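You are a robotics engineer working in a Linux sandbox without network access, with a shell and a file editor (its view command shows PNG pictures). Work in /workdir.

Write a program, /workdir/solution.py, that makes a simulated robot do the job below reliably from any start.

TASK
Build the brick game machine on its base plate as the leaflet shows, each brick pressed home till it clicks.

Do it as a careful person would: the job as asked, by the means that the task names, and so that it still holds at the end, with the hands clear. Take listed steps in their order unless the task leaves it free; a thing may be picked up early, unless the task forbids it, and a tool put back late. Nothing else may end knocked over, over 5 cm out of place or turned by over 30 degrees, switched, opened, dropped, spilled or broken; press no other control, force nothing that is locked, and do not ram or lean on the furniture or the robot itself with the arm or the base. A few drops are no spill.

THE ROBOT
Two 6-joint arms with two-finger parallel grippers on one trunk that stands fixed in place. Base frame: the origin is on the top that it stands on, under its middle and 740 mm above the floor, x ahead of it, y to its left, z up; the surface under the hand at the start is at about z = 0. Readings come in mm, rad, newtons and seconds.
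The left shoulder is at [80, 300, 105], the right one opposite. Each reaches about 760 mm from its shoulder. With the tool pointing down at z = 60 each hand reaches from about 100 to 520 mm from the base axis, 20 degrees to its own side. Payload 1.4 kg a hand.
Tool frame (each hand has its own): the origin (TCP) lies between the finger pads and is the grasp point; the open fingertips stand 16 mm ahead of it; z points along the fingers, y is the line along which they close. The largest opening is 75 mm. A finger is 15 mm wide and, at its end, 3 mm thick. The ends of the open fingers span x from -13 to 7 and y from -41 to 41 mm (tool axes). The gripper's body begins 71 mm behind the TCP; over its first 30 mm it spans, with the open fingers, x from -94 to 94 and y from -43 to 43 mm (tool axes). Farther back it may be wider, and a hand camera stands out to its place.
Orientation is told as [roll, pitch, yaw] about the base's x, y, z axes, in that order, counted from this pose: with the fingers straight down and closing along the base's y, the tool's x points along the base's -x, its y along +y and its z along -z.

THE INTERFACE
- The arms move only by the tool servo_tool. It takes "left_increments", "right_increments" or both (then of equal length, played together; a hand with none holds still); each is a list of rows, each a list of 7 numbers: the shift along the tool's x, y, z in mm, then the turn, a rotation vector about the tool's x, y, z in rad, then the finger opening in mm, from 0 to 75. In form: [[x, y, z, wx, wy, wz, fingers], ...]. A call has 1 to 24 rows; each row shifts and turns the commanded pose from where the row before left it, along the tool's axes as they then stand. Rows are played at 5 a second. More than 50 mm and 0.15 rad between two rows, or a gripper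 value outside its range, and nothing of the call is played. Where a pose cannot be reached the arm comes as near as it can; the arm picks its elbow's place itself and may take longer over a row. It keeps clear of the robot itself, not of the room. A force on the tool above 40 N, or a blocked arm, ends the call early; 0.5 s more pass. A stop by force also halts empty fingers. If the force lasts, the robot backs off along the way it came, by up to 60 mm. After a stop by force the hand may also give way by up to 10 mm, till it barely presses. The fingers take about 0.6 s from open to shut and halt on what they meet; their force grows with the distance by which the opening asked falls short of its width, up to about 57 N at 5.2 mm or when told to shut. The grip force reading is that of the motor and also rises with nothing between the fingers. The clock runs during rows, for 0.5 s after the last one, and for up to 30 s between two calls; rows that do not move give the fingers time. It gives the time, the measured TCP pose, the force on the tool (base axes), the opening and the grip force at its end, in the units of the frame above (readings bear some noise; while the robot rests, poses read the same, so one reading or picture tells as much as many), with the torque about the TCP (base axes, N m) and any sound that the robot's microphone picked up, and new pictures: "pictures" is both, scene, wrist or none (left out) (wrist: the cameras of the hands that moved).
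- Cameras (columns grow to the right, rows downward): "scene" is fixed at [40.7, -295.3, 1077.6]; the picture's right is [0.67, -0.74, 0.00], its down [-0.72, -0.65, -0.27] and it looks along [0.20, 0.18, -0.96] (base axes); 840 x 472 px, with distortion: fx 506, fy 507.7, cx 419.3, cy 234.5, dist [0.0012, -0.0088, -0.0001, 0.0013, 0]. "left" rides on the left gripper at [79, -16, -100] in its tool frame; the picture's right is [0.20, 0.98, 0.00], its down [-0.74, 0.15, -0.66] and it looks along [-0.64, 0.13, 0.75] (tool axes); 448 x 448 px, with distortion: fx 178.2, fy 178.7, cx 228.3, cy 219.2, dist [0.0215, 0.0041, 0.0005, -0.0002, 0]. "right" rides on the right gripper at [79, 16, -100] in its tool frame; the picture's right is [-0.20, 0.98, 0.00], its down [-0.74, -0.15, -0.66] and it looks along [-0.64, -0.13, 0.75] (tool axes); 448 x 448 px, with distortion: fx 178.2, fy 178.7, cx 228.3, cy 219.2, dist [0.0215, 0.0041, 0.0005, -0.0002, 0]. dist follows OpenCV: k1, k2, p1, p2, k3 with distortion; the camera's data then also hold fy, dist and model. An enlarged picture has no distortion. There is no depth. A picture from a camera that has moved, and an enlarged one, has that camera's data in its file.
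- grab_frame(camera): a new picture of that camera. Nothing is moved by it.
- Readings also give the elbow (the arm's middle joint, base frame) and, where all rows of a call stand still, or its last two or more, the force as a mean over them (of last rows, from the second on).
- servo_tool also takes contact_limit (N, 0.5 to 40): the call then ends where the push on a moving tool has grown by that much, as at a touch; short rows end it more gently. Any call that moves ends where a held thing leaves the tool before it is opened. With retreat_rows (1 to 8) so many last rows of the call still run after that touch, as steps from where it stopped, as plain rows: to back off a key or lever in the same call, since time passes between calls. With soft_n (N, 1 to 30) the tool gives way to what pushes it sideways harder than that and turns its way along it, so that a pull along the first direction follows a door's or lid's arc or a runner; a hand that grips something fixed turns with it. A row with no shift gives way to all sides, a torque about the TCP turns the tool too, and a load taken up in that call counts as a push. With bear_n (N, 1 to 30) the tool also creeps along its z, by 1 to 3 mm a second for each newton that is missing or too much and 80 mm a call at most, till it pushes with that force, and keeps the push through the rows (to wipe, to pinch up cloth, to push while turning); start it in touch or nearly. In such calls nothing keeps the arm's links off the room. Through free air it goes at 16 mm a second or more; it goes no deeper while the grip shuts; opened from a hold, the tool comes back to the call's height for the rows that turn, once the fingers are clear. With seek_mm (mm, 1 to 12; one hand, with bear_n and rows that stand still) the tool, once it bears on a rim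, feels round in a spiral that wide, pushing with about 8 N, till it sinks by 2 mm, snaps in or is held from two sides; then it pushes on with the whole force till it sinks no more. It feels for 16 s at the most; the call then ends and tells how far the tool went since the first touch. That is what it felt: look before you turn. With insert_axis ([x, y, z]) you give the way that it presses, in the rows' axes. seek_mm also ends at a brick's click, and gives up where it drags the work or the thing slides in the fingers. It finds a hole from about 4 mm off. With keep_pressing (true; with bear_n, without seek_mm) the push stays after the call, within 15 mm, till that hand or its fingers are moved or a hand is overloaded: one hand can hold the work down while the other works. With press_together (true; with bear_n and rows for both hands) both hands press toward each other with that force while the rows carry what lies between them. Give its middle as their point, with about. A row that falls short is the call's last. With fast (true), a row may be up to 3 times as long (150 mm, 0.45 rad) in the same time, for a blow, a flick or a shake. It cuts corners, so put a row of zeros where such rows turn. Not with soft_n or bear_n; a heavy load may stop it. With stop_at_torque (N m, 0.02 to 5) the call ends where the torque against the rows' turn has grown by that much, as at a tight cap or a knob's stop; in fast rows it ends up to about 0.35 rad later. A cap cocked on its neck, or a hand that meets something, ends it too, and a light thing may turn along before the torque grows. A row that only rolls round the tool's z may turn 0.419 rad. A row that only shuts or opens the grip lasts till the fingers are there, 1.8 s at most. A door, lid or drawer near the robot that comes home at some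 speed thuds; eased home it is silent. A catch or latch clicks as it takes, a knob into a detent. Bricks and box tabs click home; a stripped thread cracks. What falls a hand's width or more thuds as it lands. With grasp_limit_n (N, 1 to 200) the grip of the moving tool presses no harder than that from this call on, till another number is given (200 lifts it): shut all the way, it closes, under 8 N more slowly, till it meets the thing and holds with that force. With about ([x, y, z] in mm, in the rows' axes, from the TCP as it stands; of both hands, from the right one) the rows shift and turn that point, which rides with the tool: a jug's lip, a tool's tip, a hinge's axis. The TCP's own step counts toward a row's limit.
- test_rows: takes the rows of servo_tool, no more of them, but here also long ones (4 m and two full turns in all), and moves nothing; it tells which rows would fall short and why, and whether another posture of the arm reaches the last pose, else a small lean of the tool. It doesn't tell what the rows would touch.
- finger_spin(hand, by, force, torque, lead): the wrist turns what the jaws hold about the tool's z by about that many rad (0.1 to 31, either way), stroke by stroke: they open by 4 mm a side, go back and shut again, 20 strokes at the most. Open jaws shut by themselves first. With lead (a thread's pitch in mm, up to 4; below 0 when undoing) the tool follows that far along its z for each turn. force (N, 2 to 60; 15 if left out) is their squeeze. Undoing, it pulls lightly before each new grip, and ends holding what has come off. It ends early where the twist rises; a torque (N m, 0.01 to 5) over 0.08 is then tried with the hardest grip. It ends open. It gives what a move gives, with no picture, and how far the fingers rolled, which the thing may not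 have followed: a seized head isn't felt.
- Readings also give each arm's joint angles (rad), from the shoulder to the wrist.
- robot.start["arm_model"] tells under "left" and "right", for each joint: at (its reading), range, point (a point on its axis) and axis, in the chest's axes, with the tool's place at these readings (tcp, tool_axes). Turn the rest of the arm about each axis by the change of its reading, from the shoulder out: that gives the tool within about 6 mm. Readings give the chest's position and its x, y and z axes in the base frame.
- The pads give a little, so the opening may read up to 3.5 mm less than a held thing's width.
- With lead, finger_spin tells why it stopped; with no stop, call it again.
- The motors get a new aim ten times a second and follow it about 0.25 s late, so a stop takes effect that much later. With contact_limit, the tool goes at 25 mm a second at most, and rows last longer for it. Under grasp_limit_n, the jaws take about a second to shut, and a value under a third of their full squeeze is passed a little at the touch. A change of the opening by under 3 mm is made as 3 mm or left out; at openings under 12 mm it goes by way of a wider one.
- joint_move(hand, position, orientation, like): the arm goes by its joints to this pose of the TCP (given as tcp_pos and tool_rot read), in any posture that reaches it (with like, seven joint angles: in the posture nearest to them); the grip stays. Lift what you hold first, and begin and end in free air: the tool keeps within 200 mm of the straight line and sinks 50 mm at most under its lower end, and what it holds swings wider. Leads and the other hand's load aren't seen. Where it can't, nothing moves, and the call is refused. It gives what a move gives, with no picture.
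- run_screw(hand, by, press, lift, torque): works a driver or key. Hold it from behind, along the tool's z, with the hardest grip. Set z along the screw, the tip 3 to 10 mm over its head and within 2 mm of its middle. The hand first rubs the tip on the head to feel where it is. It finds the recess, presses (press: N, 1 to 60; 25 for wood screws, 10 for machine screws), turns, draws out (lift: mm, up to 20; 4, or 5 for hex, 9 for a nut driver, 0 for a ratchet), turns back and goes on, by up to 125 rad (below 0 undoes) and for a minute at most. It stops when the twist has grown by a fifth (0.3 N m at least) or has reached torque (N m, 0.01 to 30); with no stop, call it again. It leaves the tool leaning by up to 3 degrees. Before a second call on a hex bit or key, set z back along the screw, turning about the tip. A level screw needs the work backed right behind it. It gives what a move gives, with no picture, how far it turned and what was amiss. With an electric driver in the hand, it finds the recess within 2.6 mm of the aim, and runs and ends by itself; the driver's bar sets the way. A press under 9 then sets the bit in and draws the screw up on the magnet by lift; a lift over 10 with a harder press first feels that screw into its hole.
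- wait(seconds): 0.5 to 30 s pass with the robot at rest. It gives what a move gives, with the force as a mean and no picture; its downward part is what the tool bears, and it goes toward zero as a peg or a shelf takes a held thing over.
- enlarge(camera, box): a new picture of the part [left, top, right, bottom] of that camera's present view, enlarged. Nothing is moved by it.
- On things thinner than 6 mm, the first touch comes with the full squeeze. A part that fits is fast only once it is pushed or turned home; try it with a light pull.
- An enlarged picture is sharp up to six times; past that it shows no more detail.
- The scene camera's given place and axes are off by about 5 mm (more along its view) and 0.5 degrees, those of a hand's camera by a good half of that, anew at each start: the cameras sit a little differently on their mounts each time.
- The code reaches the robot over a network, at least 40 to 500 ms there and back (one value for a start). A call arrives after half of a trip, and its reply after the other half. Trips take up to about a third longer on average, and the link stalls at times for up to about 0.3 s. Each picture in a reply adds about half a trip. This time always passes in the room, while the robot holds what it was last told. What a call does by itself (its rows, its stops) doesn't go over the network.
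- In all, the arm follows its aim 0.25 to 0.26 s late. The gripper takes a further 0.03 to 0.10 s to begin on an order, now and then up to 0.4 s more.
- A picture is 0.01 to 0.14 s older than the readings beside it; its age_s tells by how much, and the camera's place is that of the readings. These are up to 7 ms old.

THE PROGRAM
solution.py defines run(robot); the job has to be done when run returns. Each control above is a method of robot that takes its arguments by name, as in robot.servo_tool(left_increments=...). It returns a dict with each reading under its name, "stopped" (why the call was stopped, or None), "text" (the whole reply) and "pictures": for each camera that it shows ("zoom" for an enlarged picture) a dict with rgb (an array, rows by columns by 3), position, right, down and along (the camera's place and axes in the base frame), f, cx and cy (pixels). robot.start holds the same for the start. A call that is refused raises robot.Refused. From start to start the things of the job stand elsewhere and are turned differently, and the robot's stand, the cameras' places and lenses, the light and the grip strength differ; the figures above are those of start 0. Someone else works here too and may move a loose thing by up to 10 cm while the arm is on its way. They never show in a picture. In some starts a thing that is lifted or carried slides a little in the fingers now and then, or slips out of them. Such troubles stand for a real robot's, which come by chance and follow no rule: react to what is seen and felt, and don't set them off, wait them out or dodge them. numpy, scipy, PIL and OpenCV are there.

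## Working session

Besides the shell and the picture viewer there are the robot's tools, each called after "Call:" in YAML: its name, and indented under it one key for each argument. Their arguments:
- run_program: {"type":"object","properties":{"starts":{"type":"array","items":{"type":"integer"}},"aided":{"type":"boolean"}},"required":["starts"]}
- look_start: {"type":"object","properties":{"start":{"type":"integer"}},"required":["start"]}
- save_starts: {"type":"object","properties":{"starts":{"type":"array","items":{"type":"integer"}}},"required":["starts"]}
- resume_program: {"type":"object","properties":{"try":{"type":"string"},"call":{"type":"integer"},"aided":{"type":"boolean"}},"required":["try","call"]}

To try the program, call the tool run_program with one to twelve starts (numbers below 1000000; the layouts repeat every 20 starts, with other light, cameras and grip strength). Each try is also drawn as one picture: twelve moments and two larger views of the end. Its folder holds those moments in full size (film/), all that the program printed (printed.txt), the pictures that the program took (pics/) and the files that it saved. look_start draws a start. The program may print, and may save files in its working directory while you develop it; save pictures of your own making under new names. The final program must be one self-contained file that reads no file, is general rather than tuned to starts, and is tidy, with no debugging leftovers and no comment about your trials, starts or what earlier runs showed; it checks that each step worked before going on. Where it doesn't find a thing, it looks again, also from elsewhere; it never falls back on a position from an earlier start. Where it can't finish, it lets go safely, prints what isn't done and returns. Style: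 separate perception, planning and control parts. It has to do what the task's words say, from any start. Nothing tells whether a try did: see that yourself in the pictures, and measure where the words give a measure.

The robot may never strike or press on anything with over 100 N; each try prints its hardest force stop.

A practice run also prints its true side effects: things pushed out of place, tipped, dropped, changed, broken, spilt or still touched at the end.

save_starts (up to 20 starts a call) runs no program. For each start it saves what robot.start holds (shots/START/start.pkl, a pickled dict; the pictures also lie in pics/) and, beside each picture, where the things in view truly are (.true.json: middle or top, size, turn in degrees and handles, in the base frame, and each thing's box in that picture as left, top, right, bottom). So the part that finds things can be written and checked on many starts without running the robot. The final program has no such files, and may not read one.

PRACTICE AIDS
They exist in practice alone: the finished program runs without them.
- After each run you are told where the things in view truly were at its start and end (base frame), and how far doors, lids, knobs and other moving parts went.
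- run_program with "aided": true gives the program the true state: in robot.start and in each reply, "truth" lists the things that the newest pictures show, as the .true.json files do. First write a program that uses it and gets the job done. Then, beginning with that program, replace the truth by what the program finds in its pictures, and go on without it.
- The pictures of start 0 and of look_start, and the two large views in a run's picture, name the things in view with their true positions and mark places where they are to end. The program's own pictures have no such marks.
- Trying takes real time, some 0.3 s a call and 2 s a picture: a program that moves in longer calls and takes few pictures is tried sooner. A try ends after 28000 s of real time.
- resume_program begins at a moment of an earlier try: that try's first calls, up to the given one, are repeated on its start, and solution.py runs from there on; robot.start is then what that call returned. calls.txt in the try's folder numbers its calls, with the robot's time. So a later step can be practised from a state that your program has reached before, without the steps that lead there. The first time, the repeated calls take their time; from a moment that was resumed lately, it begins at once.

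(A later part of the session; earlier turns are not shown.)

```bash
cd /workdir && md5sum solution.py tmp/final_051.py && ls src && wc -l src/*.py && ls -d tries/* 2>/dev/null | tail -5; ls
```

```text
20fba45c170b009dcfff1b553285cfc9  solution.py
20fba45c170b009dcfff1b553285cfc9  tmp/final_051.py
00_head.py
10_geometry.py
15_arm_model.py
20_kit.py
30_edges.py
33_world.py
35_find.py
36_calibrate.py
37_track.py
50_space.py
55_grasps.py
60_arm.py
65_station.py
70_handling.py
75_seating.py
80_job.py
    18 src/00_head.py
   102 src/10_geometry.py
   126 src/15_arm_model.py
    99 src/20_kit.py
   293 src/30_edges.py
   173 src/33_world.py
   185 src/35_find.py
    68 src/36_calibrate.py
    98 src/37_track.py
   257 src/50_space.py
   321 src/55_grasps.py
   244 src/60_arm.py
   206 src/65_station.py
   125 src/70_handling.py
   240 src/75_seating.py
   179 src/80_job.py
  2734 total
dev.txt
mk.sh
pics
runs
shots
solution.py
src
start0
tmp
```

```bash
cd /workdir && cat src/60_arm.py src/75_seating.py
```

```text
# =============================================================================
# Control: one soft arm with its gripper and camera
# =============================================================================

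class Setback(Exception):
    """A step did not work and may be tried anew."""


class ModelMoved(Setback):
    """The model has to be found again first."""


class OutOfReach(Setback):
    """An arm cannot take a pose, or the robot keeps it from there."""


class Arm:
    """Drives the joints through their friction: each one moves only when its aim is a band ahead of it."""

    BAND = np.array([7, 25, 21, 22, 18, 18]) * 1e-3
    STICTION = np.array([[6, 18, 12, 7, 7, 0], [6, 3, 8, 7, 8, 0]]) * 1e-3
    PULSE_GAIN = np.array([0.45, 0.8, 0.6, 0.55, 0.45, 0.55])
    PULSE_SCATTER = np.array([1.2, 4.0, 3.0, 2.0, 1.2, 1.2]) * 1e-3
    SHOULDER = np.eye(6)[1]

    def __init__(self, robot, hand, sounds):
        self.robot, self.hand, self.side = robot, hand, HANDS[hand]
        self.chain = Chain(robot.start["arm_model"][hand], np.round(robot.start["chest position"]), self.side)
        self.lens = robot.start["pictures"][hand]
        self.sounds = sounds
        self._read(robot.start)
        self.aim = self.q.copy()
        self.push = np.zeros(6)
        self.bands, self.stiction = np.array([self.BAND] * 2), self.STICTION.copy()
        self.fingers = FULL_OPENING
        self.held = self.grasp = None
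        self.given_mount = inverse(self.chain.forward(self.q)) @ camera_frame(self.lens)
        self.calibration = Calibration(self.chain, self.given_mount)

    def _read(self, reply):
        self.reply = reply
        angles = np.array(reply[f"{self.hand}_joint angles"])[MOVING_JOINTS]
        implied = self.chain.solve(tool_pose(reply[f"{self.hand}_tcp_pos"], *reply[f"{self.hand}_tool_rot"][::-1]))
        agree = implied is not None and np.abs(implied - angles).max() < 0.01
        self.q = (angles + implied) / 2 if agree else angles
        self.opening = reply[f"{self.hand}_gripper_width"]
        self.force = np.array(reply[f"{self.hand}_contact_force"])
        self.sounds += (reply.get("heard") or "").replace(",", " ").split()

    @property
    def tool(self):
        return self.calibration.tool(self.q, self.push)

    @property
    def load(self):
        """The held piece in the base frame."""
        return Thing(self.held.shape, self.tool @ self.held.frame)

    @property
    def has_load(self):
        return self.held is not None and self.opening > self.grasp.width - 3

    def posture(self, tool):
        q = self.calibration.solve(tool)
        if self.chain.slack(q) < 0.025:
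            raise OutOfReach(f"the {self.hand} arm does not reach")
        return q

    def _rows(self, aims):
        poses = [self.chain.forward(q) for q in [self.aim, *aims]]
        return {f"{self.hand}_increments": [[*twist_between(a, b).tolist(), float(self.fingers)]
                                            for a, b in zip(poses, poses[1:])]}

    def allows(self, way, aims):
        """Whether the robot would take these joint aims at the end of a way, with the fingers as they are."""
        short = re.search(r"short: rows? ([\d, ]+)", self.robot.test_rows(**self._rows([*way, *aims]))["text"])
        return short is None or max(map(int, re.findall(r"\d+", short[1]))) <= len(way)

    def play(self, aims, step=45.0):
        """Sends joint aims, one to a row unless they lie more than a step apart. Tells whether none fell short."""
        aims = self._paced(np.clip(aims, *(self.chain.limits + [0.012, -0.012]).T), step)
        for first in range(0, len(aims), 24):
            self._read(self.robot.servo_tool(**self._rows(aims[first:first + 24])))
            self.aim = np.array(aims[first:first + 24][-1])
            if self.reply["stopped"]:
                self.aim = self.q.copy()
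                raise Setback(f"the {self.hand} arm was stopped: {self.reply['stopped']}")
            if f"{self.hand} hand out of reach" in self.reply["text"]:
                self.reset_aim()
                return False
        return True

    def reset_aim(self):
        """Rows count from the commanded pose, which any stop changes; this makes it the present pose."""
        self.aim = self.q.copy()
        with contextlib.suppress(self.robot.Refused):
            self._read(self.robot.joint_move(hand=self.hand, position=self.reply[f"{self.hand}_tcp_pos"],
                                             orientation=self.reply[f"{self.hand}_tool_rot"],
                                             like=self.reply[f"{self.hand}_joint angles"]))

    def _paced(self, aims, step):
        """The aims with as many between them as keeps each row within the step."""
        result, last = [], self.aim
        for aim in aims:
            for count in itertools.count(1):
                between = np.linspace(last, aim, count + 1)
                poses = [self.chain.forward(q) for q in between]
                twists = np.array([twist_between(a, b) for a, b in zip(poses, poses[1:])])
                if norm(twists[:, :3]).max() <= step and norm(twists[:, 3:]).max() <= 0.14:
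                    break
            result += list(between[1:])
            last = aim
        return result

    def lead(self, change):
        """How far the aims have to be ahead of joints that are to change by so much."""
        return np.clip(change / 0.004, -1, 1) * np.where(change > 0, self.bands[1], self.bands[0])

    def follow(self, path):
        """Takes the joints briskly along a path, and tells whether they got to its end."""
        changes = np.diff([self.q, *path], axis=0)
        aims = [q + 0.85 * self.lead(change) for q, change in zip(path, changes)]
        self.push = np.where(np.abs(changes[-1]) > 0.004, np.sign(changes[-1]), self.push)
        return self.play(aims + aims[-1:] * 2) or np.abs(self.q - path[-1]).max() < 0.06

    def slide(self, tool):
        """Takes the tool gently along a straight line, and learns from how far each joint trails."""
        start, step = self.tool, twist_between(self.tool, tool)
        shares = np.linspace(0, 1, int(norm(step[:3]) / 25) + 2)[1:]
        path = [self.q] + [self.posture(twisted(start, step * share)) for share in shares]
        changes = np.diff(path, axis=0)
        self.push = np.where(np.abs(changes[-1]) > 0.004, np.sign(changes[-1]), self.push)
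        self.play([self.q + 0.9 * self.lead(changes[0])])
        aims = [q + self.lead(change) for q, change in zip(path[1:], changes)]
        if self.play(aims + aims[-1:], 12.0):
            entries = (changes[-1] > 0).astype(int), range(6)
            trail = np.clip(np.sign(changes[-1]) * (self.aim - self.q), 0.2 * self.BAND, 1.9 * self.BAND)
            self.bands[entries] += 0.4 * (trail - self.bands[entries]) * (np.abs(changes[-1]) > 0.015)
        elif norm(twist_between(self.tool, tool)[:3]) > 12:
            raise OutOfReach(f"the {self.hand} arm fell short of its aim")

    def misalignment(self, carried, target, tolerance, hover=0.0):
        """How far a frame that rides on the tool is from its target, and how the joints change that, in tolerances.

        With a hover, the frame is to wait that high, where the shoulder alone will bring it down onto the target.
        """
        now, jacobian = self.tool @ carried, self.chain.jacobian(self.q, carried[:3, 3])
        error = np.r_[target[:3, 3] - now[:3, 3], rotvec(target[:3, :3] @ now[:3, :3].T)]
        landing = np.eye(6)
        if hover:
            landing[[0, 1, 3, 4, 5], 2] = -jacobian[[0, 1, 3, 4, 5], 1] / jacobian[2, 1]
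        return (landing @ error + hover * np.eye(6)[2]) / tolerance, landing @ jacobian / tolerance[:, None]

    def nudge(self, error, effect):
        """Mends a misalignment by a brief pulse on those joints that add the least scatter."""
        def plan(joints):
            change = np.zeros(6)
            change[list(joints)] = np.linalg.lstsq(effect[:, joints], error, rcond=None)[0]
            left, scatter = error - effect @ change, np.hypot(self.PULSE_SCATTER, 0.25 * change) * (change != 0)
            return not within_tolerance(left, 0.8), left @ left + ((effect * scatter) ** 2).sum(), change

        choices = (joints for count in range(1, 7) for joints in itertools.combinations(range(6), count))
        change = min(map(plan, choices), key=lambda option: option[:2])[2]
        start, way, size = self.q, np.sign(change), np.abs(change)
        entries = (way > 0).astype(int), range(6)
        pulse = self.bands[entries] + self.stiction[entries] + np.minimum(size / self.PULSE_GAIN, size + 0.009)
        self.push = np.where(way != 0, way, self.push)
        if self.play([start + way * pulse, start + change], 49.0):
            lacking = way * (start + change - self.q) / self.PULSE_GAIN
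            self.stiction[entries] += np.clip(lacking * 0.7 / (1 + size / 0.01), -0.005, 0.005)
            self.stiction = np.clip(self.stiction, self.STICTION - 0.012, self.STICTION + 0.016)

    def align(self, carried, target, tolerance, hover=0.0, tries=8):
        for _ in range(tries):
            error, effect = self.misalignment(carried, target, tolerance, hover)
            if within_tolerance(error):
                break
            self.nudge(error, effect)

    def swing(self, point, height, gently=False):
        """Brings a point of the tool to a height by the shoulder, while friction holds the other joints."""
        start, slope = self.q, self.chain.jacobian(self.q, point)[2, 1]
        way = self.push[1] = 1 if apply(self.tool, point)[2] > height else -1
        for extra in (0, 0.004) if gently else (0, 0.005, 0.01):
            to_go = (height - apply(self.tool, point)[2]) / slope
            if extra and way * to_go * -slope < 1.0:
                break
            taut = self.q[1] - start[1] + way * (self.bands[int(way > 0), 1] + extra)
            self.play(start + np.outer(taut + np.linspace(0, to_go, 3), self.SHOULDER), 12.0)

    def swing_up(self, height):
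        self.swing(TIP * Z, apply(self.tool, TIP * Z)[2] + height)

    def rise(self, height):
        """Lifts the tool straight up or, where the arm cannot do that, by the shoulder alone."""
        goal = shift(height * Z) @ self.tool
        try:
            self.slide(goal)
        except OutOfReach:
            self.swing(TIP * Z, apply(goal, TIP * Z)[2])

    def press(self, point, force):
        """Presses a point of the tool straight down, and stays a while to hear what that does."""
        aim = pressing_aim(self.chain, self.q, point, force - 1.5 * (1 - self.SHOULDER)) + self.lead(self.SHOULDER)
        self.play([*np.linspace(self.aim, aim, 4)[1:], *[aim] * 4])

    def relax(self):
        self.play(np.linspace(self.aim, self.q + 0.7 * self.lead(-self.SHOULDER), 3)[1:])

    def grip(self, opening):
        self.fingers = opening
        self.play([self.aim] * 2)

    def take(self, area):
        """A view of an area of the hand's picture, once the arm is at rest."""
        for _ in range(3):
            data = self.robot.enlarge(camera=self.hand, box=list(area))["pictures"]["zoom"]
            view = View(data, self.calibration, self.q, self.push.copy(), self.opening)
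            moved = twist_between(self.chain.forward(self.q) @ self.given_mount, camera_frame(data))
            if norm(moved[:3]) < 2 and norm(moved[3:]) < 0.013:
                break
            self.play([self.aim])
        return view

    def look(self, points, margin=12.0):
        """A view that shows the given points of the base frame."""
        seen = apply(inverse(self.tool @ self.calibration.mount), points)
        flat = seen[:, :2] / np.maximum(seen[:, 2:], 30)
        flat *= 1 + self.lens["dist"][0] * (flat ** 2).sum(1, keepdims=True)
        size = np.array(self.lens["rgb"].shape[1::-1])
        pixels = np.clip(flat * self.lens["f"] + [self.lens["cx"], self.lens["cy"]], 0, size)
        side = int(np.clip(np.ptp(pixels, axis=0).max() + 2 * margin, size.min() / 5, size.min()))
        left, top = np.clip((pixels.min(0) + pixels.max(0) - side) / 2, 0, size - side).astype(int).tolist()
        return self.take([left, top, left + side, top + side])


def tolerances(across, height, tilt, yaw):
    return np.array([across, across, height, tilt, tilt, yaw])


def within_tolerance(error, factor=1.0):
    return max(norm(error[:2]), abs(error[2]), norm(error[3:5]), abs(error[5])) < factor


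# =============================================================================
# Control: pressing a piece home
# =============================================================================

class Seating:
    """Brings the held piece over its studs by sight, sets it on them and presses till it clicks."""

    PLAY = 0.5  # between neighbouring pieces
    NUDGES = 11
    TRIES = 12

    def __init__(self, station, arm, part, target):
        self.station, self.arm, self.part, self.target = station, arm, part, target
        self.model = station.world.model
        self.studs = apply(inverse(target) @ part.frame, engaged_studs(part))
        self.open_side = away_from_neighbours(part, self.model.shape.parts)
        self.away = np.round(self.open_side @ target[:3, :2])
        self.ranging = Ranging(arm.calibration.mount[:3, 3])
        self.miss = None     # the twist from the seat to the piece, as last seen
        self.found = None    # where the seat was before the piece came near
        self.level = np.inf  # the seat's height while the model stands on the board
        self.sunk = 0.0      # how far the last push took the piece down
        self.clings = False  # whether the model has risen with the piece
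        self.touches = False  # whether the piece was last seen on the model
        self.drifts = []     # how far each landing ended from where it was foreseen
        self.hover = 3.2     # how high over the studs the piece is lined up
        self.heard = len(arm.sounds)

    @property
    def tolerance(self):
        reach, is_round = self.part.kind.half[0], self.part.kind.form == "round"
        return tolerances(0.4, 0.7 * self.hover, 0.45 / max(reach, 25), 0.1 if is_round else 0.3 / reach)

    @property
    def seat(self):
        return self.model.frame @ self.target

    def observe(self, widely=False):
        """Measures model and piece in one picture. Down on its studs, the piece may be hidden by its neighbours."""
        arm, kind, reach = self.arm, self.part.kind, 100 if widely else 22
        near_seat = apply(self.target, box([*-kind.half - reach, -reach], [*kind.half + reach, 0]))
        near_seat = apply(self.model.frame, np.clip(near_seat, self.model.shape.extremes.min(0), self.model.shape.extremes.max(0)))
        picture = arm.look(np.r_[arm.load.extremes, near_seat], 14 if widely else 4).picture()
        seen = refit_model(picture, self.model, self.target[:3, 3], widely, [arm.load])
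        if seen.score < GOOD_FIT and not widely:
            return self.observe(True)
        if seen.score < GOOD_FIT:
            raise ModelMoved("the model is not where it was")
        self.model.frame, self.model.score = seen.frame, seen.score
        self.miss = twist_between(self.seat, arm.load.frame)
        if measure_hold(arm, picture, [self.model]):
            arm.held.frame = self.ranging.steadied(arm.held)
            self.miss = twist_between(self.seat, arm.load.frame)
        elif self.miss[2] > STUD_HEIGHT + 1:
            raise Setback(f"the {kind.name} sits askew in the fingers")
        self.clings |= self.seat[2, 3] > self.level + 2.5 and self.miss[2] < STUD_HEIGHT

    def over_studs(self):
        return norm(self.miss[:2]) < 3 and self.miss[2] > -2.5 and norm(self.miss[3:5]) < 0.15

    def astray(self):
        return self.miss is None or self.miss[2] > 15

    def clicked(self):
        return self.arm.sounds[self.heard:][-1:] == ["click"]

    def engaged(self):
        deep = self.miss[2] < 1.3 or self.sunk > 0.9 and self.miss[2] < STUD_HEIGHT - 1
        return self.over_studs() and (deep or self.clings)

    def approach(self):
        """Comes down a little away from the pieces that stand beside the seat."""
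        arm, aside = self.arm, 5.0 * self.open_side

        def waiting(height):
            return self.model.frame @ shift(aside + height * Z) @ self.target

        if self.miss is not None:
            arm.rise(12)
        self.station.travel(arm, arm.posture(waiting(30) @ inverse(arm.held.frame)))
        self.observe(True)
        if self.found is None:
            self.found = self.seat[:2, 3]
        if aside.any() or norm(self.miss[:2]) > 10:
            arm.align(arm.held.frame, waiting(30), tolerances(2, 5, 0.03, 0.03))
        arm.slide(waiting(13) @ inverse(arm.held.frame))
        arm.align(arm.held.frame, waiting(STUD_HEIGHT), tolerances(2, 5, 0.03, 0.03), 13 - STUD_HEIGHT, 3)
        arm.swing(arm.held.frame[:3, 3], waiting(STUD_HEIGHT + self.hover + 0.5)[2, 3])

    def arc(self):
        """The twist, in the seat's axes, by which the piece moves for each mm that the shoulder raises it."""
        shoulder = self.arm.chain.jacobian(self.arm.q, self.arm.held.frame[:3, 3])[:, 1]
        return (shoulder.reshape(2, 3) @ self.seat[:3, :3]).ravel() / shoulder[2]

    def landing(self, offset):
        """The pose on the studs' tops. It leans back, as the shoulder will tip the piece while it goes down."""
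        return twisted(self.seat, np.r_[offset, STUD_HEIGHT, 0.6 * STUD_HEIGHT * self.arc()[3:]])

    def clear_of_neighbours(self, offset):
        """The nearest offset above which the piece can wait on the shoulder's arc without pushing a neighbour."""
        waiting = offset + (self.miss[2] - STUD_HEIGHT) * self.arc()[:2]
        return offset + self.away * np.maximum(-self.away * waiting - self.PLAY, 0)

    def land(self, offset):
        """Nudges the piece over its studs and lowers it onto them, unless it is caught high above them."""
        arm, offset = self.arm, offset - np.sum(self.drifts, 0) / (len(self.drifts) + 0.7)
        for nudges, leniency in enumerate(np.geomspace(1, 2.5, self.NUDGES + 1)):
            self.observe()
            self.touches = self.miss[2] < STUD_HEIGHT
            if self.astray() and nudges > 1:
                return
            if norm(self.seat[:2, 3] - self.found) > 15:
                raise Setback(f"the {self.part.kind.name} pushes the model along")
            self.level, aim = min(self.level, self.seat[2, 3] + 0.5), self.clear_of_neighbours(offset)
            error, effect = arm.misalignment(arm.held.frame, self.landing(aim), self.tolerance, self.hover)
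            as_before = self.drifts and not nudges
            if within_tolerance(error, leniency) and not as_before or self.engaged() or nudges == self.NUDGES:
                break
            arm.nudge(error, effect)
        foreseen, self.touches = aim - (error * self.tolerance)[:2] @ self.seat[:2, :2], True
        self.lower()
        self.observe()
        self.drifts.append(np.clip(self.miss[:2] - foreseen, -1.5, 1.5))

    def lower(self):
        touch = min(self.seat[2, 3], self.level + 1) + min(self.miss[2], STUD_HEIGHT)
        self.arm.swing(self.arm.held.frame[:3, 3], touch - 1.2, gently=juts_out(self.part))

    def lift_off(self):
        """Raises the piece for another landing, only a little if the shoulder's arc leads into a neighbour."""
        self.hover = max(1.5, self.PLAY / max(self.PLAY / self.hover, *(-self.away * self.arc()[:2])))
        self.arm.swing_up(self.hover + 0.5)

    def enough(self, patience):
        """The force at which to give up on a piece that does not sink. One below the studs' tops gets more of it."""
        height, jutting = self.miss[2], juts_out(self.part)
        if jutting and height > STUD_HEIGHT - 0.3:
            return 3 + 0.7 * patience
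        patience += 4 * (0.8 < height < STUD_HEIGHT - 0.9)
        return 2.5 + 2.4 * len(self.studs) + patience * (0.5 if jutting else 2)

    def push(self, patience):
        """Presses harder step by step, to one step past the click or until the piece sinks no more or not at all."""
        arm, heard, touch = self.arm, len(self.arm.sounds), None
        for force in rising_forces(self.part):
            before, clicked = self.miss[2], "click" in arm.sounds[heard:]
            arm.press(apply(arm.held.frame, self.studs.mean(0)), force)
            self.observe()
            touch = self.miss[2] if touch is None else touch
            self.sunk = touch - self.miss[2]
            stalled = before - self.miss[2] < 0.15 and (self.sunk < 0.4 or self.miss[2] < 0.8) and force >= self.enough(patience)
            if clicked or stalled or "pop" in arm.sounds[heard:] or not self.over_studs() or norm(arm.force) > 33:
                return

    def feel_distance(self):
        """A piece that did not go on rests on the studs' tops, which tells how far from the camera it is."""
        arm, lowest = self.arm, apply(twisted(pose(), self.miss), self.studs)[:, 2].min()
        arm.held.frame = self.ranging.felt_higher(arm.held, 0.9 * np.clip(STUD_HEIGHT - lowest, -2, 2), arm.tool[2, :3])
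        self.miss = twist_between(self.seat, arm.load.frame)

    def caught(self):
        """Whether the piece is on its studs in spite of a setback, so that lifting it would lift the model."""
        if self.clicked() or not self.touches:
            return self.touches
        self.arm.relax()
        self.arm.swing_up(6)
        self.observe(True)
        if self.engaged():
            self.lower()
        return self.engaged()

    def let_go(self):
        arm, space = self.arm, self.station.space(self.arm)
        openings = [min(arm.grasp.width + play, FULL_OPENING) for play in (16, 12, 9, 6)]
        arm.held, self.model.shape = None, self.model.shape.plus(self.part)
        arm.relax()
        arm.grip(next((opening for opening in openings if space.clearance(arm.q, opening) > 1), openings[-1]))
        arm.swing_up(7)
        arm.rise(23)

    def put_on(self):
        arm, failures = self.arm, []
        for _ in range(self.TRIES):
            if self.astray():
                self.approach()
            self.sunk, self.heard, offset = 0.0, len(arm.sounds), likeliest_offset(failures)
            self.land(offset)
            if self.engaged() or norm(self.miss[:2] - offset) < 1.2 and not self.astray():
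                self.push(len(failures))
                if self.engaged() or self.clicked() and self.miss[2] < STUD_HEIGHT / 2:
                    return
                if not self.over_studs():
                    raise ModelMoved("the model gave way")
                if "pop" in arm.sounds[self.heard:]:
                    raise Setback("a part of the model has come loose")
                self.feel_distance()
                failures.append(self.miss[:2])
                arm.relax()
            self.lift_off()
        raise Setback(f"the {self.part.kind.name} does not go onto its studs")

    def run(self):
        """Leaves the piece on its studs with the hand above it."""
        try:
            self.put_on()
        except Setback:
            if not (self.arm.has_load and self.caught()):
                raise
        self.let_go()


def press_with_fingertips(station, spot):
    """Presses on a spot with the shut fingers, harder step by step up to a sound, and once more unless it juts out."""
    model = station.world.model
    options = [(arm, station.space(arm).fingertip_pose(apply(model.frame, spot.top), heading(model.frame @ spot.part.frame)))
               for arm in station.working_arm_first()]
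    arm, tool = next(((arm, tool) for arm, tool in options if tool is not None), (None, None))
    if arm is None:
        return
    tool, tip = inverse(model.frame) @ tool, shift(apply(inverse(tool) @ model.frame, spot.top))
    station.travel(arm, arm.posture(model.frame @ shift(20 * Z) @ tool), 30)
    seen = refit_model(arm.look(model.extremes).picture(), model, spot.top, True)
    if seen.score < GOOD_FIT:
        raise ModelMoved("the model is not where it was")
    model.frame = seen.frame
    arm.grip(0)
    arm.slide(model.frame @ shift(8 * Z) @ tool)
    arm.align(tip, model.frame @ tool @ tip, tolerances(1.0, 2.5, 0.06, 0.06), 4.0)
    heard = len(arm.sounds)
    arm.swing(tip[:3, 3], apply(model.frame, spot.top)[2] - 0.8)
    for force in spot.forces:
        sounded = arm.sounds[heard:]
        arm.press(tip[:3, 3], force)
        if sounded or juts_out(spot.part) and arm.sounds[heard:] or norm(arm.force) > HARDEST_PRESS:
            break
    arm.relax()
    arm.swing(tip[:3, 3], apply(model.frame, spot.top)[2] + 5)
    arm.rise(18)
```

```bash
cd /workdir && cat src/80_job.py src/20_kit.py src/00_head.py; ls runs | tail -15
```

```text
# =============================================================================
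# The job
# =============================================================================

class Job:
    """Works through the leaflet, part by part."""

    TRIES = 16

    def __init__(self, robot):
        self.station = Station(robot)
        self.arms, self.world = self.station.arms, self.station.world
        self.troubles = Setback, robot.Refused
        self.loose = 0         # parts that have yet to click
        self.silent = 0        # how many of them were pressed in vain
        self.newest = None     # the part that was put on last, until it is made fast
        self.unsettled = False  # whether something was heard to pop or fall

    @property
    def built(self):
        return self.world.model.shape.parts if self.world.model else ()

    @property
    def missing(self):
        return [part for part in LEAFLET[1:] if part not in self.built]

    def persist(self, step, *arguments):
        """Repeats a step until it tells that it is done, tidying up after each setback."""
        for _ in range(self.TRIES):
            try:
                if step(*arguments):
                    return
            except self.troubles as trouble:
                print(f"Setback: {trouble}")
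                self.recover(isinstance(trouble, ModelMoved))
        raise Setback("too many tries have failed")

    def recover(self, model_moved=False):
        """Gets the hands empty and into free air."""
        for _ in range(3):
            try:
                for arm in self.station.working_arm_first():
                    self.free_hand(arm)
                self.station.last_driven = None
                if model_moved:
                    self.station.find_model()
                    self.station.inspect_model()
                return
            except self.troubles as trouble:
                print(f"Setback: {trouble}")

    def free_hand(self, arm):
        if arm.held and arm.opening > 5:
            arm.relax()
            arm.rise(30)
            set_down(self.station, arm, spots_as_held(self.arms, self.world, arm))
            return
        lost, arm.held = arm.held, None
        if self.station.space(arm).room_clearance(arm.q, arm.opening) < 12:
            arm.relax()
            arm.grip(min(arm.opening + 5, FULL_OPENING))
            arm.rise(30)
        if lost:
            self.station.look_around(np.r_[apply(arm.tool, lost.centre)[:2], BOARD_HEIGHT], lost.kind)

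    def prepare(self):
        self.station.survey()
        self.world.model.frame = best_heading(self.arms, self.world)
        return True

    def advance(self, tried):
        """Moves a piece on its way to the next place of the model; tells whether it is there."""
        self.secure()
        part = self.missing[0]
        self.world.settle()
        moves = itertools.islice(Planner(self.arms, self.world, part, tried).moves(), 60)
        move = next(filter(self.station.can_take, moves), None)
        if move is None:
            self.station.search_table(part.kind)
            return False
        arm = move.arm
        tried.append(move)
        pick_up(self.station, move)
        if move.spot is not None:
            set_down(self.station, arm, [move.spot, *spots_as_held(self.arms, self.world, arm)])
            return False
        _, target = Planner(self.arms, self.world, part).seat(arm, move.grasp, arm.held)
        if target is None:
            raise Setback(f"the {part.kind.name} cannot be seated as it is held")
        try:
            Seating(self.station, arm, part, target).run()
        except self.troubles:
            if part in self.missing:
                raise
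            self.recover()
        self.newest = part
        return True

    def listen(self):
        """Counts in the sounds since the last time. A part that comes loose pops once for each that bears it."""
        sounds = self.station.sounds
        pops = [sound for sound, _ in itertools.groupby(sounds)].count("pop")
        self.loose = max(self.loose + pops - sounds.count("click"), int(sounds[-1:] == ["pop"]))
        self.unsettled |= any(sound != "click" for sound in sounds)
        sounds.clear()

    def press_home(self, spots, owed):
        """Presses on one spot after the other as long as more than so many clicks are owed."""
        while spots and self.loose > owed:
            spot = spots.pop(0)
            press_with_fingertips(self.station, spot)
            self.listen()
            self.steady_bearer(spot.part)
        return True

    def steady_bearer(self, part):
        """Each push on a jutting part levers on its bearer, which is therefore pressed down again."""
        if juts_out(part):
            self.persist(self.press_home, spots_on_bearer(part, self.built)[:1], -1)

    def make_fast(self, part):
        """Gets the click that a new part owes."""
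        clicked = "click" in self.station.sounds
        self.loose += 1
        self.listen()
        self.steady_bearer(part)
        if not clicked:
            self.persist(self.press_home, spots_on(part, self.built), self.loose - 1)

    def secure(self):
        """Presses home what has come loose, and inspects the model if there is doubt about it."""
        for _ in range(3):
            self.listen()
            self.persist(self.press_home, spots_for_loose_part(self.built), self.silent)
            if self.loose > self.silent or self.unsettled:
                self.persist(self.inspect)
            self.silent = self.loose
            if not self.station.sounds:
                return

    def inspect(self):
        count = len(self.missing)
        self.station.inspect_model()
        self.loose, self.unsettled = max(0, self.loose + count - len(self.missing)), False
        return True

    def build(self):
        self.persist(self.prepare)
        for _ in range(2 * len(LEAFLET)):
            self.persist(self.advance, [])
            self.make_fast(self.newest)
            print(f"Step {self.newest.step}: the {self.newest.kind.name} is on")
            self.unsettled |= not self.missing
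            self.secure()
            if not self.missing:
                return

    def finish(self):
        self.recover()
        for arm in self.arms:
            self.station.park(arm)

    def report(self):
        if self.loose:
            print(f"Not confirmed: {self.loose} of the parts gave no click, even when pressed again")
        for part in self.missing:
            print(f"Not done: the {part.kind.name} of step {part.step} is not built in")


def run(robot):
    job = Job(robot)
    for stage in (job.build, job.finish):
        try:
            stage()
        except Exception as trouble:
            print(f"Giving up: {trouble}")
    job.report()


# =============================================================================
# The kit and the leaflet
# =============================================================================

PITCH = 16.0
BRICK_HEIGHT = 19.2
PLATE_HEIGHT = 6.4
SLOPE_LIP = 6.9
SIDE_PLAY = 0.3
WALL = 3.0
STUD_HEIGHT = 4.05
STUD_RADIUS = 4.7
HOLE_RADIUS = 2.88
STUD_CAPTURE = 0.85
BOARD_HEIGHT = 9.0
BOARD_HALF = np.array([150.0, 400.0])


class Kind:
    """A sort of piece. Its frame lies in the middle of its foot, x along it and z up."""

    def __init__(self, name, colour, length, width, height, form="box"):
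        self.name, self.colour, self.height, self.form = name, colour, height, form
        self.look = colour, length, width, form
        self.half = np.array([length, width]) * PITCH / 2 - SIDE_PLAY
        a, b = self.half
        corners = box([-a, -b, 0], [a, b, height])
        self.studs = np.array([[(i - (length - 1) / 2) * PITCH, (j - (width - 1) / 2) * PITCH, height]
                               for i in range(length) for j in range(width)])
        self.symmetry = 4 if length == width else 2
        if form == "slope":
            profile = [(-b, 0), (-b, SLOPE_LIP), (0, height), (b, height), (b, 0)]
            corners = [(x, y, z) for x in (-a, a) for y, z in profile]
            self.studs = self.studs[self.studs[:, 1] > 0]
            self.symmetry = 1
        elif form == "round":
            corners = np.concatenate([ring(24) * (a - 0.15) + level * Z for level in (0, height)])
            self.symmetry = 24
        self.solid = Solid(corners)
        self.hollow = Solid(self.solid.corners * [*1 - WALL / self.half, 0.5])
        self.centre = height / 2 * Z
        stud_tops = self.studs[:, None] + ring(8) * (STUD_RADIUS - 0.5) + STUD_HEIGHT * Z
        self.extremes = np.r_[self.solid.corners, stud_tops.reshape(-1, 3)]


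BASE_PLATE = Kind("grey base plate", "grey", 6, 6, PLATE_HEIGHT)
PURPLE_2X4 = Kind("purple 2x4 brick", "purple", 4, 2, BRICK_HEIGHT)
PURPLE_1X4 = Kind("purple 1x4 brick", "purple", 4, 1, BRICK_HEIGHT)
PURPLE_1X2 = Kind("purple 1x2 brick", "purple", 2, 1, BRICK_HEIGHT)
PURPLE_PLATE = Kind("purple 2x4 plate", "purple", 4, 2, PLATE_HEIGHT)
BLACK_2X2 = Kind("black 2x2 brick", "black", 2, 2, BRICK_HEIGHT)
BLACK_PLATE = Kind("black 2x4 plate", "black", 4, 2, PLATE_HEIGHT)
TEAL_2X4 = Kind("teal 2x4 brick", "teal", 4, 2, BRICK_HEIGHT)
TEAL_SLOPE = Kind("teal sloped brick", "teal", 4, 2, BRICK_HEIGHT, "slope")
YELLOW_2X4 = Kind("yellow 2x4 brick", "yellow", 4, 2, BRICK_HEIGHT)
WHITE_PLATE = Kind("white 1x2 plate", "white", 2, 1, PLATE_HEIGHT)
RED_ROUND = Kind("red round brick", "red", 1, 1, BRICK_HEIGHT, "round")


@dataclass(eq=False)
class Part:
    """A piece at its place in the frame of the base plate."""
    kind: Kind
    frame: np.ndarray
    step: int = 0


def leaflet_part(step, kind, columns, rows, bricks_below, plates_below=0):
    """Columns count 0 to 5 from the left, rows 0 to 5 from the machine's front."""
    position = [(np.mean(columns) - 2.5) * PITCH, (np.mean(rows) - 2.5) * PITCH,
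                bricks_below * BRICK_HEIGHT + (1 + plates_below) * PLATE_HEIGHT]
    runs_backward = np.ptp(rows) > np.ptp(columns)
    return Part(kind, pose(rot(Z * np.pi / 2 * runs_backward), position), step)


# Within a step the rear piece comes first, so that the front one does not hide it from the camera.
LEAFLET = (
    Part(BASE_PLATE, pose(), 1),
    leaflet_part(2, PURPLE_2X4, (1, 4), (3, 4), 0),
    leaflet_part(2, PURPLE_2X4, (1, 4), (1, 2), 0),
    leaflet_part(3, PURPLE_2X4, (1, 4), (3, 4), 1),
    leaflet_part(3, BLACK_2X2, (2, 3), (1, 2), 1),
    leaflet_part(4, PURPLE_1X2, (1, 1), (1, 2), 1),
    leaflet_part(4, PURPLE_1X2, (4, 4), (1, 2), 1),
    leaflet_part(5, PURPLE_2X4, (1, 2), (1, 4), 2),
    leaflet_part(5, PURPLE_2X4, (3, 4), (1, 4), 2),
    leaflet_part(6, PURPLE_1X4, (1, 4), (4, 4), 3),
    leaflet_part(6, TEAL_SLOPE, (1, 4), (2, 3), 3),
    leaflet_part(7, BLACK_PLATE, (1, 4), (0, 1), 3),
    leaflet_part(8, WHITE_PLATE, (3, 4), (0, 0), 3, 1),
    leaflet_part(8, RED_ROUND, (1, 1), (0, 0), 3, 1),
    leaflet_part(9, TEAL_2X4, (1, 4), (3, 4), 4),
    leaflet_part(10, PURPLE_1X4, (1, 4), (4, 4), 5),
    leaflet_part(10, YELLOW_2X4, (1, 4), (2, 3), 5),
    leaflet_part(11, PURPLE_PLATE, (1, 4), (3, 4), 6),
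)
KIT = collections.Counter(part.kind for part in LEAFLET[1:])
"""Builds the brick game machine of the leaflet on its base plate.

Lengths are in mm, angles in rad, forces in N. A pose is a 4 x 4 matrix; a
twist is a shift followed by a rotation vector, both in the axes of the pose
that it changes.
"""
import collections
import contextlib
import functools
import itertools
import re
from dataclasses import dataclass, field, replace

import cv2
import numpy as np
from scipy.optimize import least_squares
from scipy.spatial import ConvexHull
from scipy.spatial.transform import Rotation
050_start708
051_start800
051_start803
051_start804
051_start805
051_start807
051_start808
051_start812
051_start813
051_start815
051_start816
051_start817
051_start818
053_start813
054_start804
```

```bash
cd /workdir && ls runs/051_start804 runs/051_start804/film; cat runs/051_start804/printed.txt; head -c 1500 runs/051_start804/calls.txt; cat runs/051_start812/printed.txt
```

```text
runs/051_start804:
calls.txt
film
film.png
pics
printed.txt
solution.py

runs/051_start804/film:
00_0s.png
01_50s.png
02_106s.png
03_212s.png
04_334s.png
05_517s.png
06_719s.png
07_934s.png
08_1152s.png
09_1418s.png
10_1744s.png
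11_2078s.png
Step 2: the purple 2x4 brick is on
Step 2: the purple 2x4 brick is on
Step 3: the purple 2x4 brick is on
Step 3: the black 2x2 brick is on
Step 4: the purple 1x2 brick is on
Setback: the purple 1x2 brick does not lie as it was seen before
Setback: the right arm fell short of its aim
Step 4: the purple 1x2 brick is on
Step 5: the purple 2x4 brick is on
Step 5: the purple 2x4 brick is on
Step 6: the purple 1x4 brick is on
Step 6: the teal sloped brick is on
Step 7: the black 2x4 plate is on
Step 8: the white 1x2 plate is on
Step 8: the red round brick is on
Step 9: the teal 2x4 brick is on
Step 10: the purple 1x4 brick is on
Step 10: the yellow 2x4 brick is on
Step 11: the purple 2x4 plate is on
Not confirmed: 1 of the parts gave no click, even when pressed again
1 0.8 s joint_move
2 3.0 s servo_tool
3 3.8 s joint_move
4 5.2 s servo_tool
5 5.2 s enlarge
6 7.5 s servo_tool
7 8.2 s joint_move
8 10.4 s servo_tool
9 10.5 s enlarge
10 17.1 s servo_tool
11 17.2 s enlarge
12 20.6 s servo_tool
13 20.6 s enlarge
14 23.2 s servo_tool
15 23.3 s enlarge
16 28.3 s servo_tool
17 28.4 s enlarge
18 30.6 s servo_tool
19 30.6 s enlarge
20 32.6 s servo_tool
21 32.7 s enlarge
22 35.3 s servo_tool
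23 35.3 s enlarge
24 36.9 s servo_tool
25 37.0 s enlarge
26 39.2 s servo_tool
27 39.3 s enlarge
28 41.5 s servo_tool
29 41.5 s enlarge
30 43.5 s servo_tool
31 43.6 s enlarge
32 45.6 s servo_tool
33 45.6 s enlarge
34 49.8 s servo_tool
35 50.6 s joint_move
36 55.4 s servo_tool
37 55.5 s enlarge
38 57.3 s servo_tool
39 57.3 s enlarge
40 58.7 s servo_tool
41 58.8 s enlarge
42 63.0 s servo_tool
43 63.1 s enlarge
44 67.5 s servo_tool
45 67.6 s enlarge
46 70.0 s servo_tool
47 70.0 s enlarge
48 72.2 s servo_tool
49 72.3 s enlarge
50 74.9 s servo_tool
51 75.0 s enlarge
52 76.8 s servo_tool
53 76.8 s enlarge
54 78.4 s servo_tool
55 78.5 s enlarge
56 81.1 s servo_tool
57 81.1 s enlarge
58 83.3 s servo_tool
59 83.4 s enlarge
60 91.8 s servo_tool
61 93.0 s servo_tool
62 93.0 s enlarge
63 95.6 s servo_tool
64 95.7 s enlarge
65 99.5 s servo_tool
66 99.5 s enlarge
67 103.2 s servo_tool
68 103.3 s enlarge
69 106.0 s servo_tool
70 106.0 s enlarge
71 109.9 s servo_tool
72 110.0 s enlarge
73 114.8 s servo_tool
74 115.5 s joint_move
75 120.0 s servo_tool
76 120.0 s enlarge
77 123.2 Step 2: the purple 2x4 brick is on
Step 2: the purple 2x4 brick is on
Setback: the purple 2x4 brick does not lie as it was seen before
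Step 3: the purple 2x4 brick is on
Step 3: the black 2x2 brick is on
Step 4: the purple 1x2 brick is on
Step 4: the purple 1x2 brick is on
Step 5: the purple 2x4 brick is on
Step 5: the purple 2x4 brick is on
Step 6: the purple 1x4 brick is on
Step 6: the teal sloped brick is on
Step 7: the black 2x4 plate is on
Setback: a part of the model has come loose
Step 8: the white 1x2 plate is on
Step 8: the red round brick is on
Step 9: the teal 2x4 brick is on
Step 10: the purple 1x4 brick is on
Step 10: the yellow 2x4 brick is on
Step 11: the purple 2x4 plate is on
Not confirmed: 1 of the parts gave no click, even when pressed again
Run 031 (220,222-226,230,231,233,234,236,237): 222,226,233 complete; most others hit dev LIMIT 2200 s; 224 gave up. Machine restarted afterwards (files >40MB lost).
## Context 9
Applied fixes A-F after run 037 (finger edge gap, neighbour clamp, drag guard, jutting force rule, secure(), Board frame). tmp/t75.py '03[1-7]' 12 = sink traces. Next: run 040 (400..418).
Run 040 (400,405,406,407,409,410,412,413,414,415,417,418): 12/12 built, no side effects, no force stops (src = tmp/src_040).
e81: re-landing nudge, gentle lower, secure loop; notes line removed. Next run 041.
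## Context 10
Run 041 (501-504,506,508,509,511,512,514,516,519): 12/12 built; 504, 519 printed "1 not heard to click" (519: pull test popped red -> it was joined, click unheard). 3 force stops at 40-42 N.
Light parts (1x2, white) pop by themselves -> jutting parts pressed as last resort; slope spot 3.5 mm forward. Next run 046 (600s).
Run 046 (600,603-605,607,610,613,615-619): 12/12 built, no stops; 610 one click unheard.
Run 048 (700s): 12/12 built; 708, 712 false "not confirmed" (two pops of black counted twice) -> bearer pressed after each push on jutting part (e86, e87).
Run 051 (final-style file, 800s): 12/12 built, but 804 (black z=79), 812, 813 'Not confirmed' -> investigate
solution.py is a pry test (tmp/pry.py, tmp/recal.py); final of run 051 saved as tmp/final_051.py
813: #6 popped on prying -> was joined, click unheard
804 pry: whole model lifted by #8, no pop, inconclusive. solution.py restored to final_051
```

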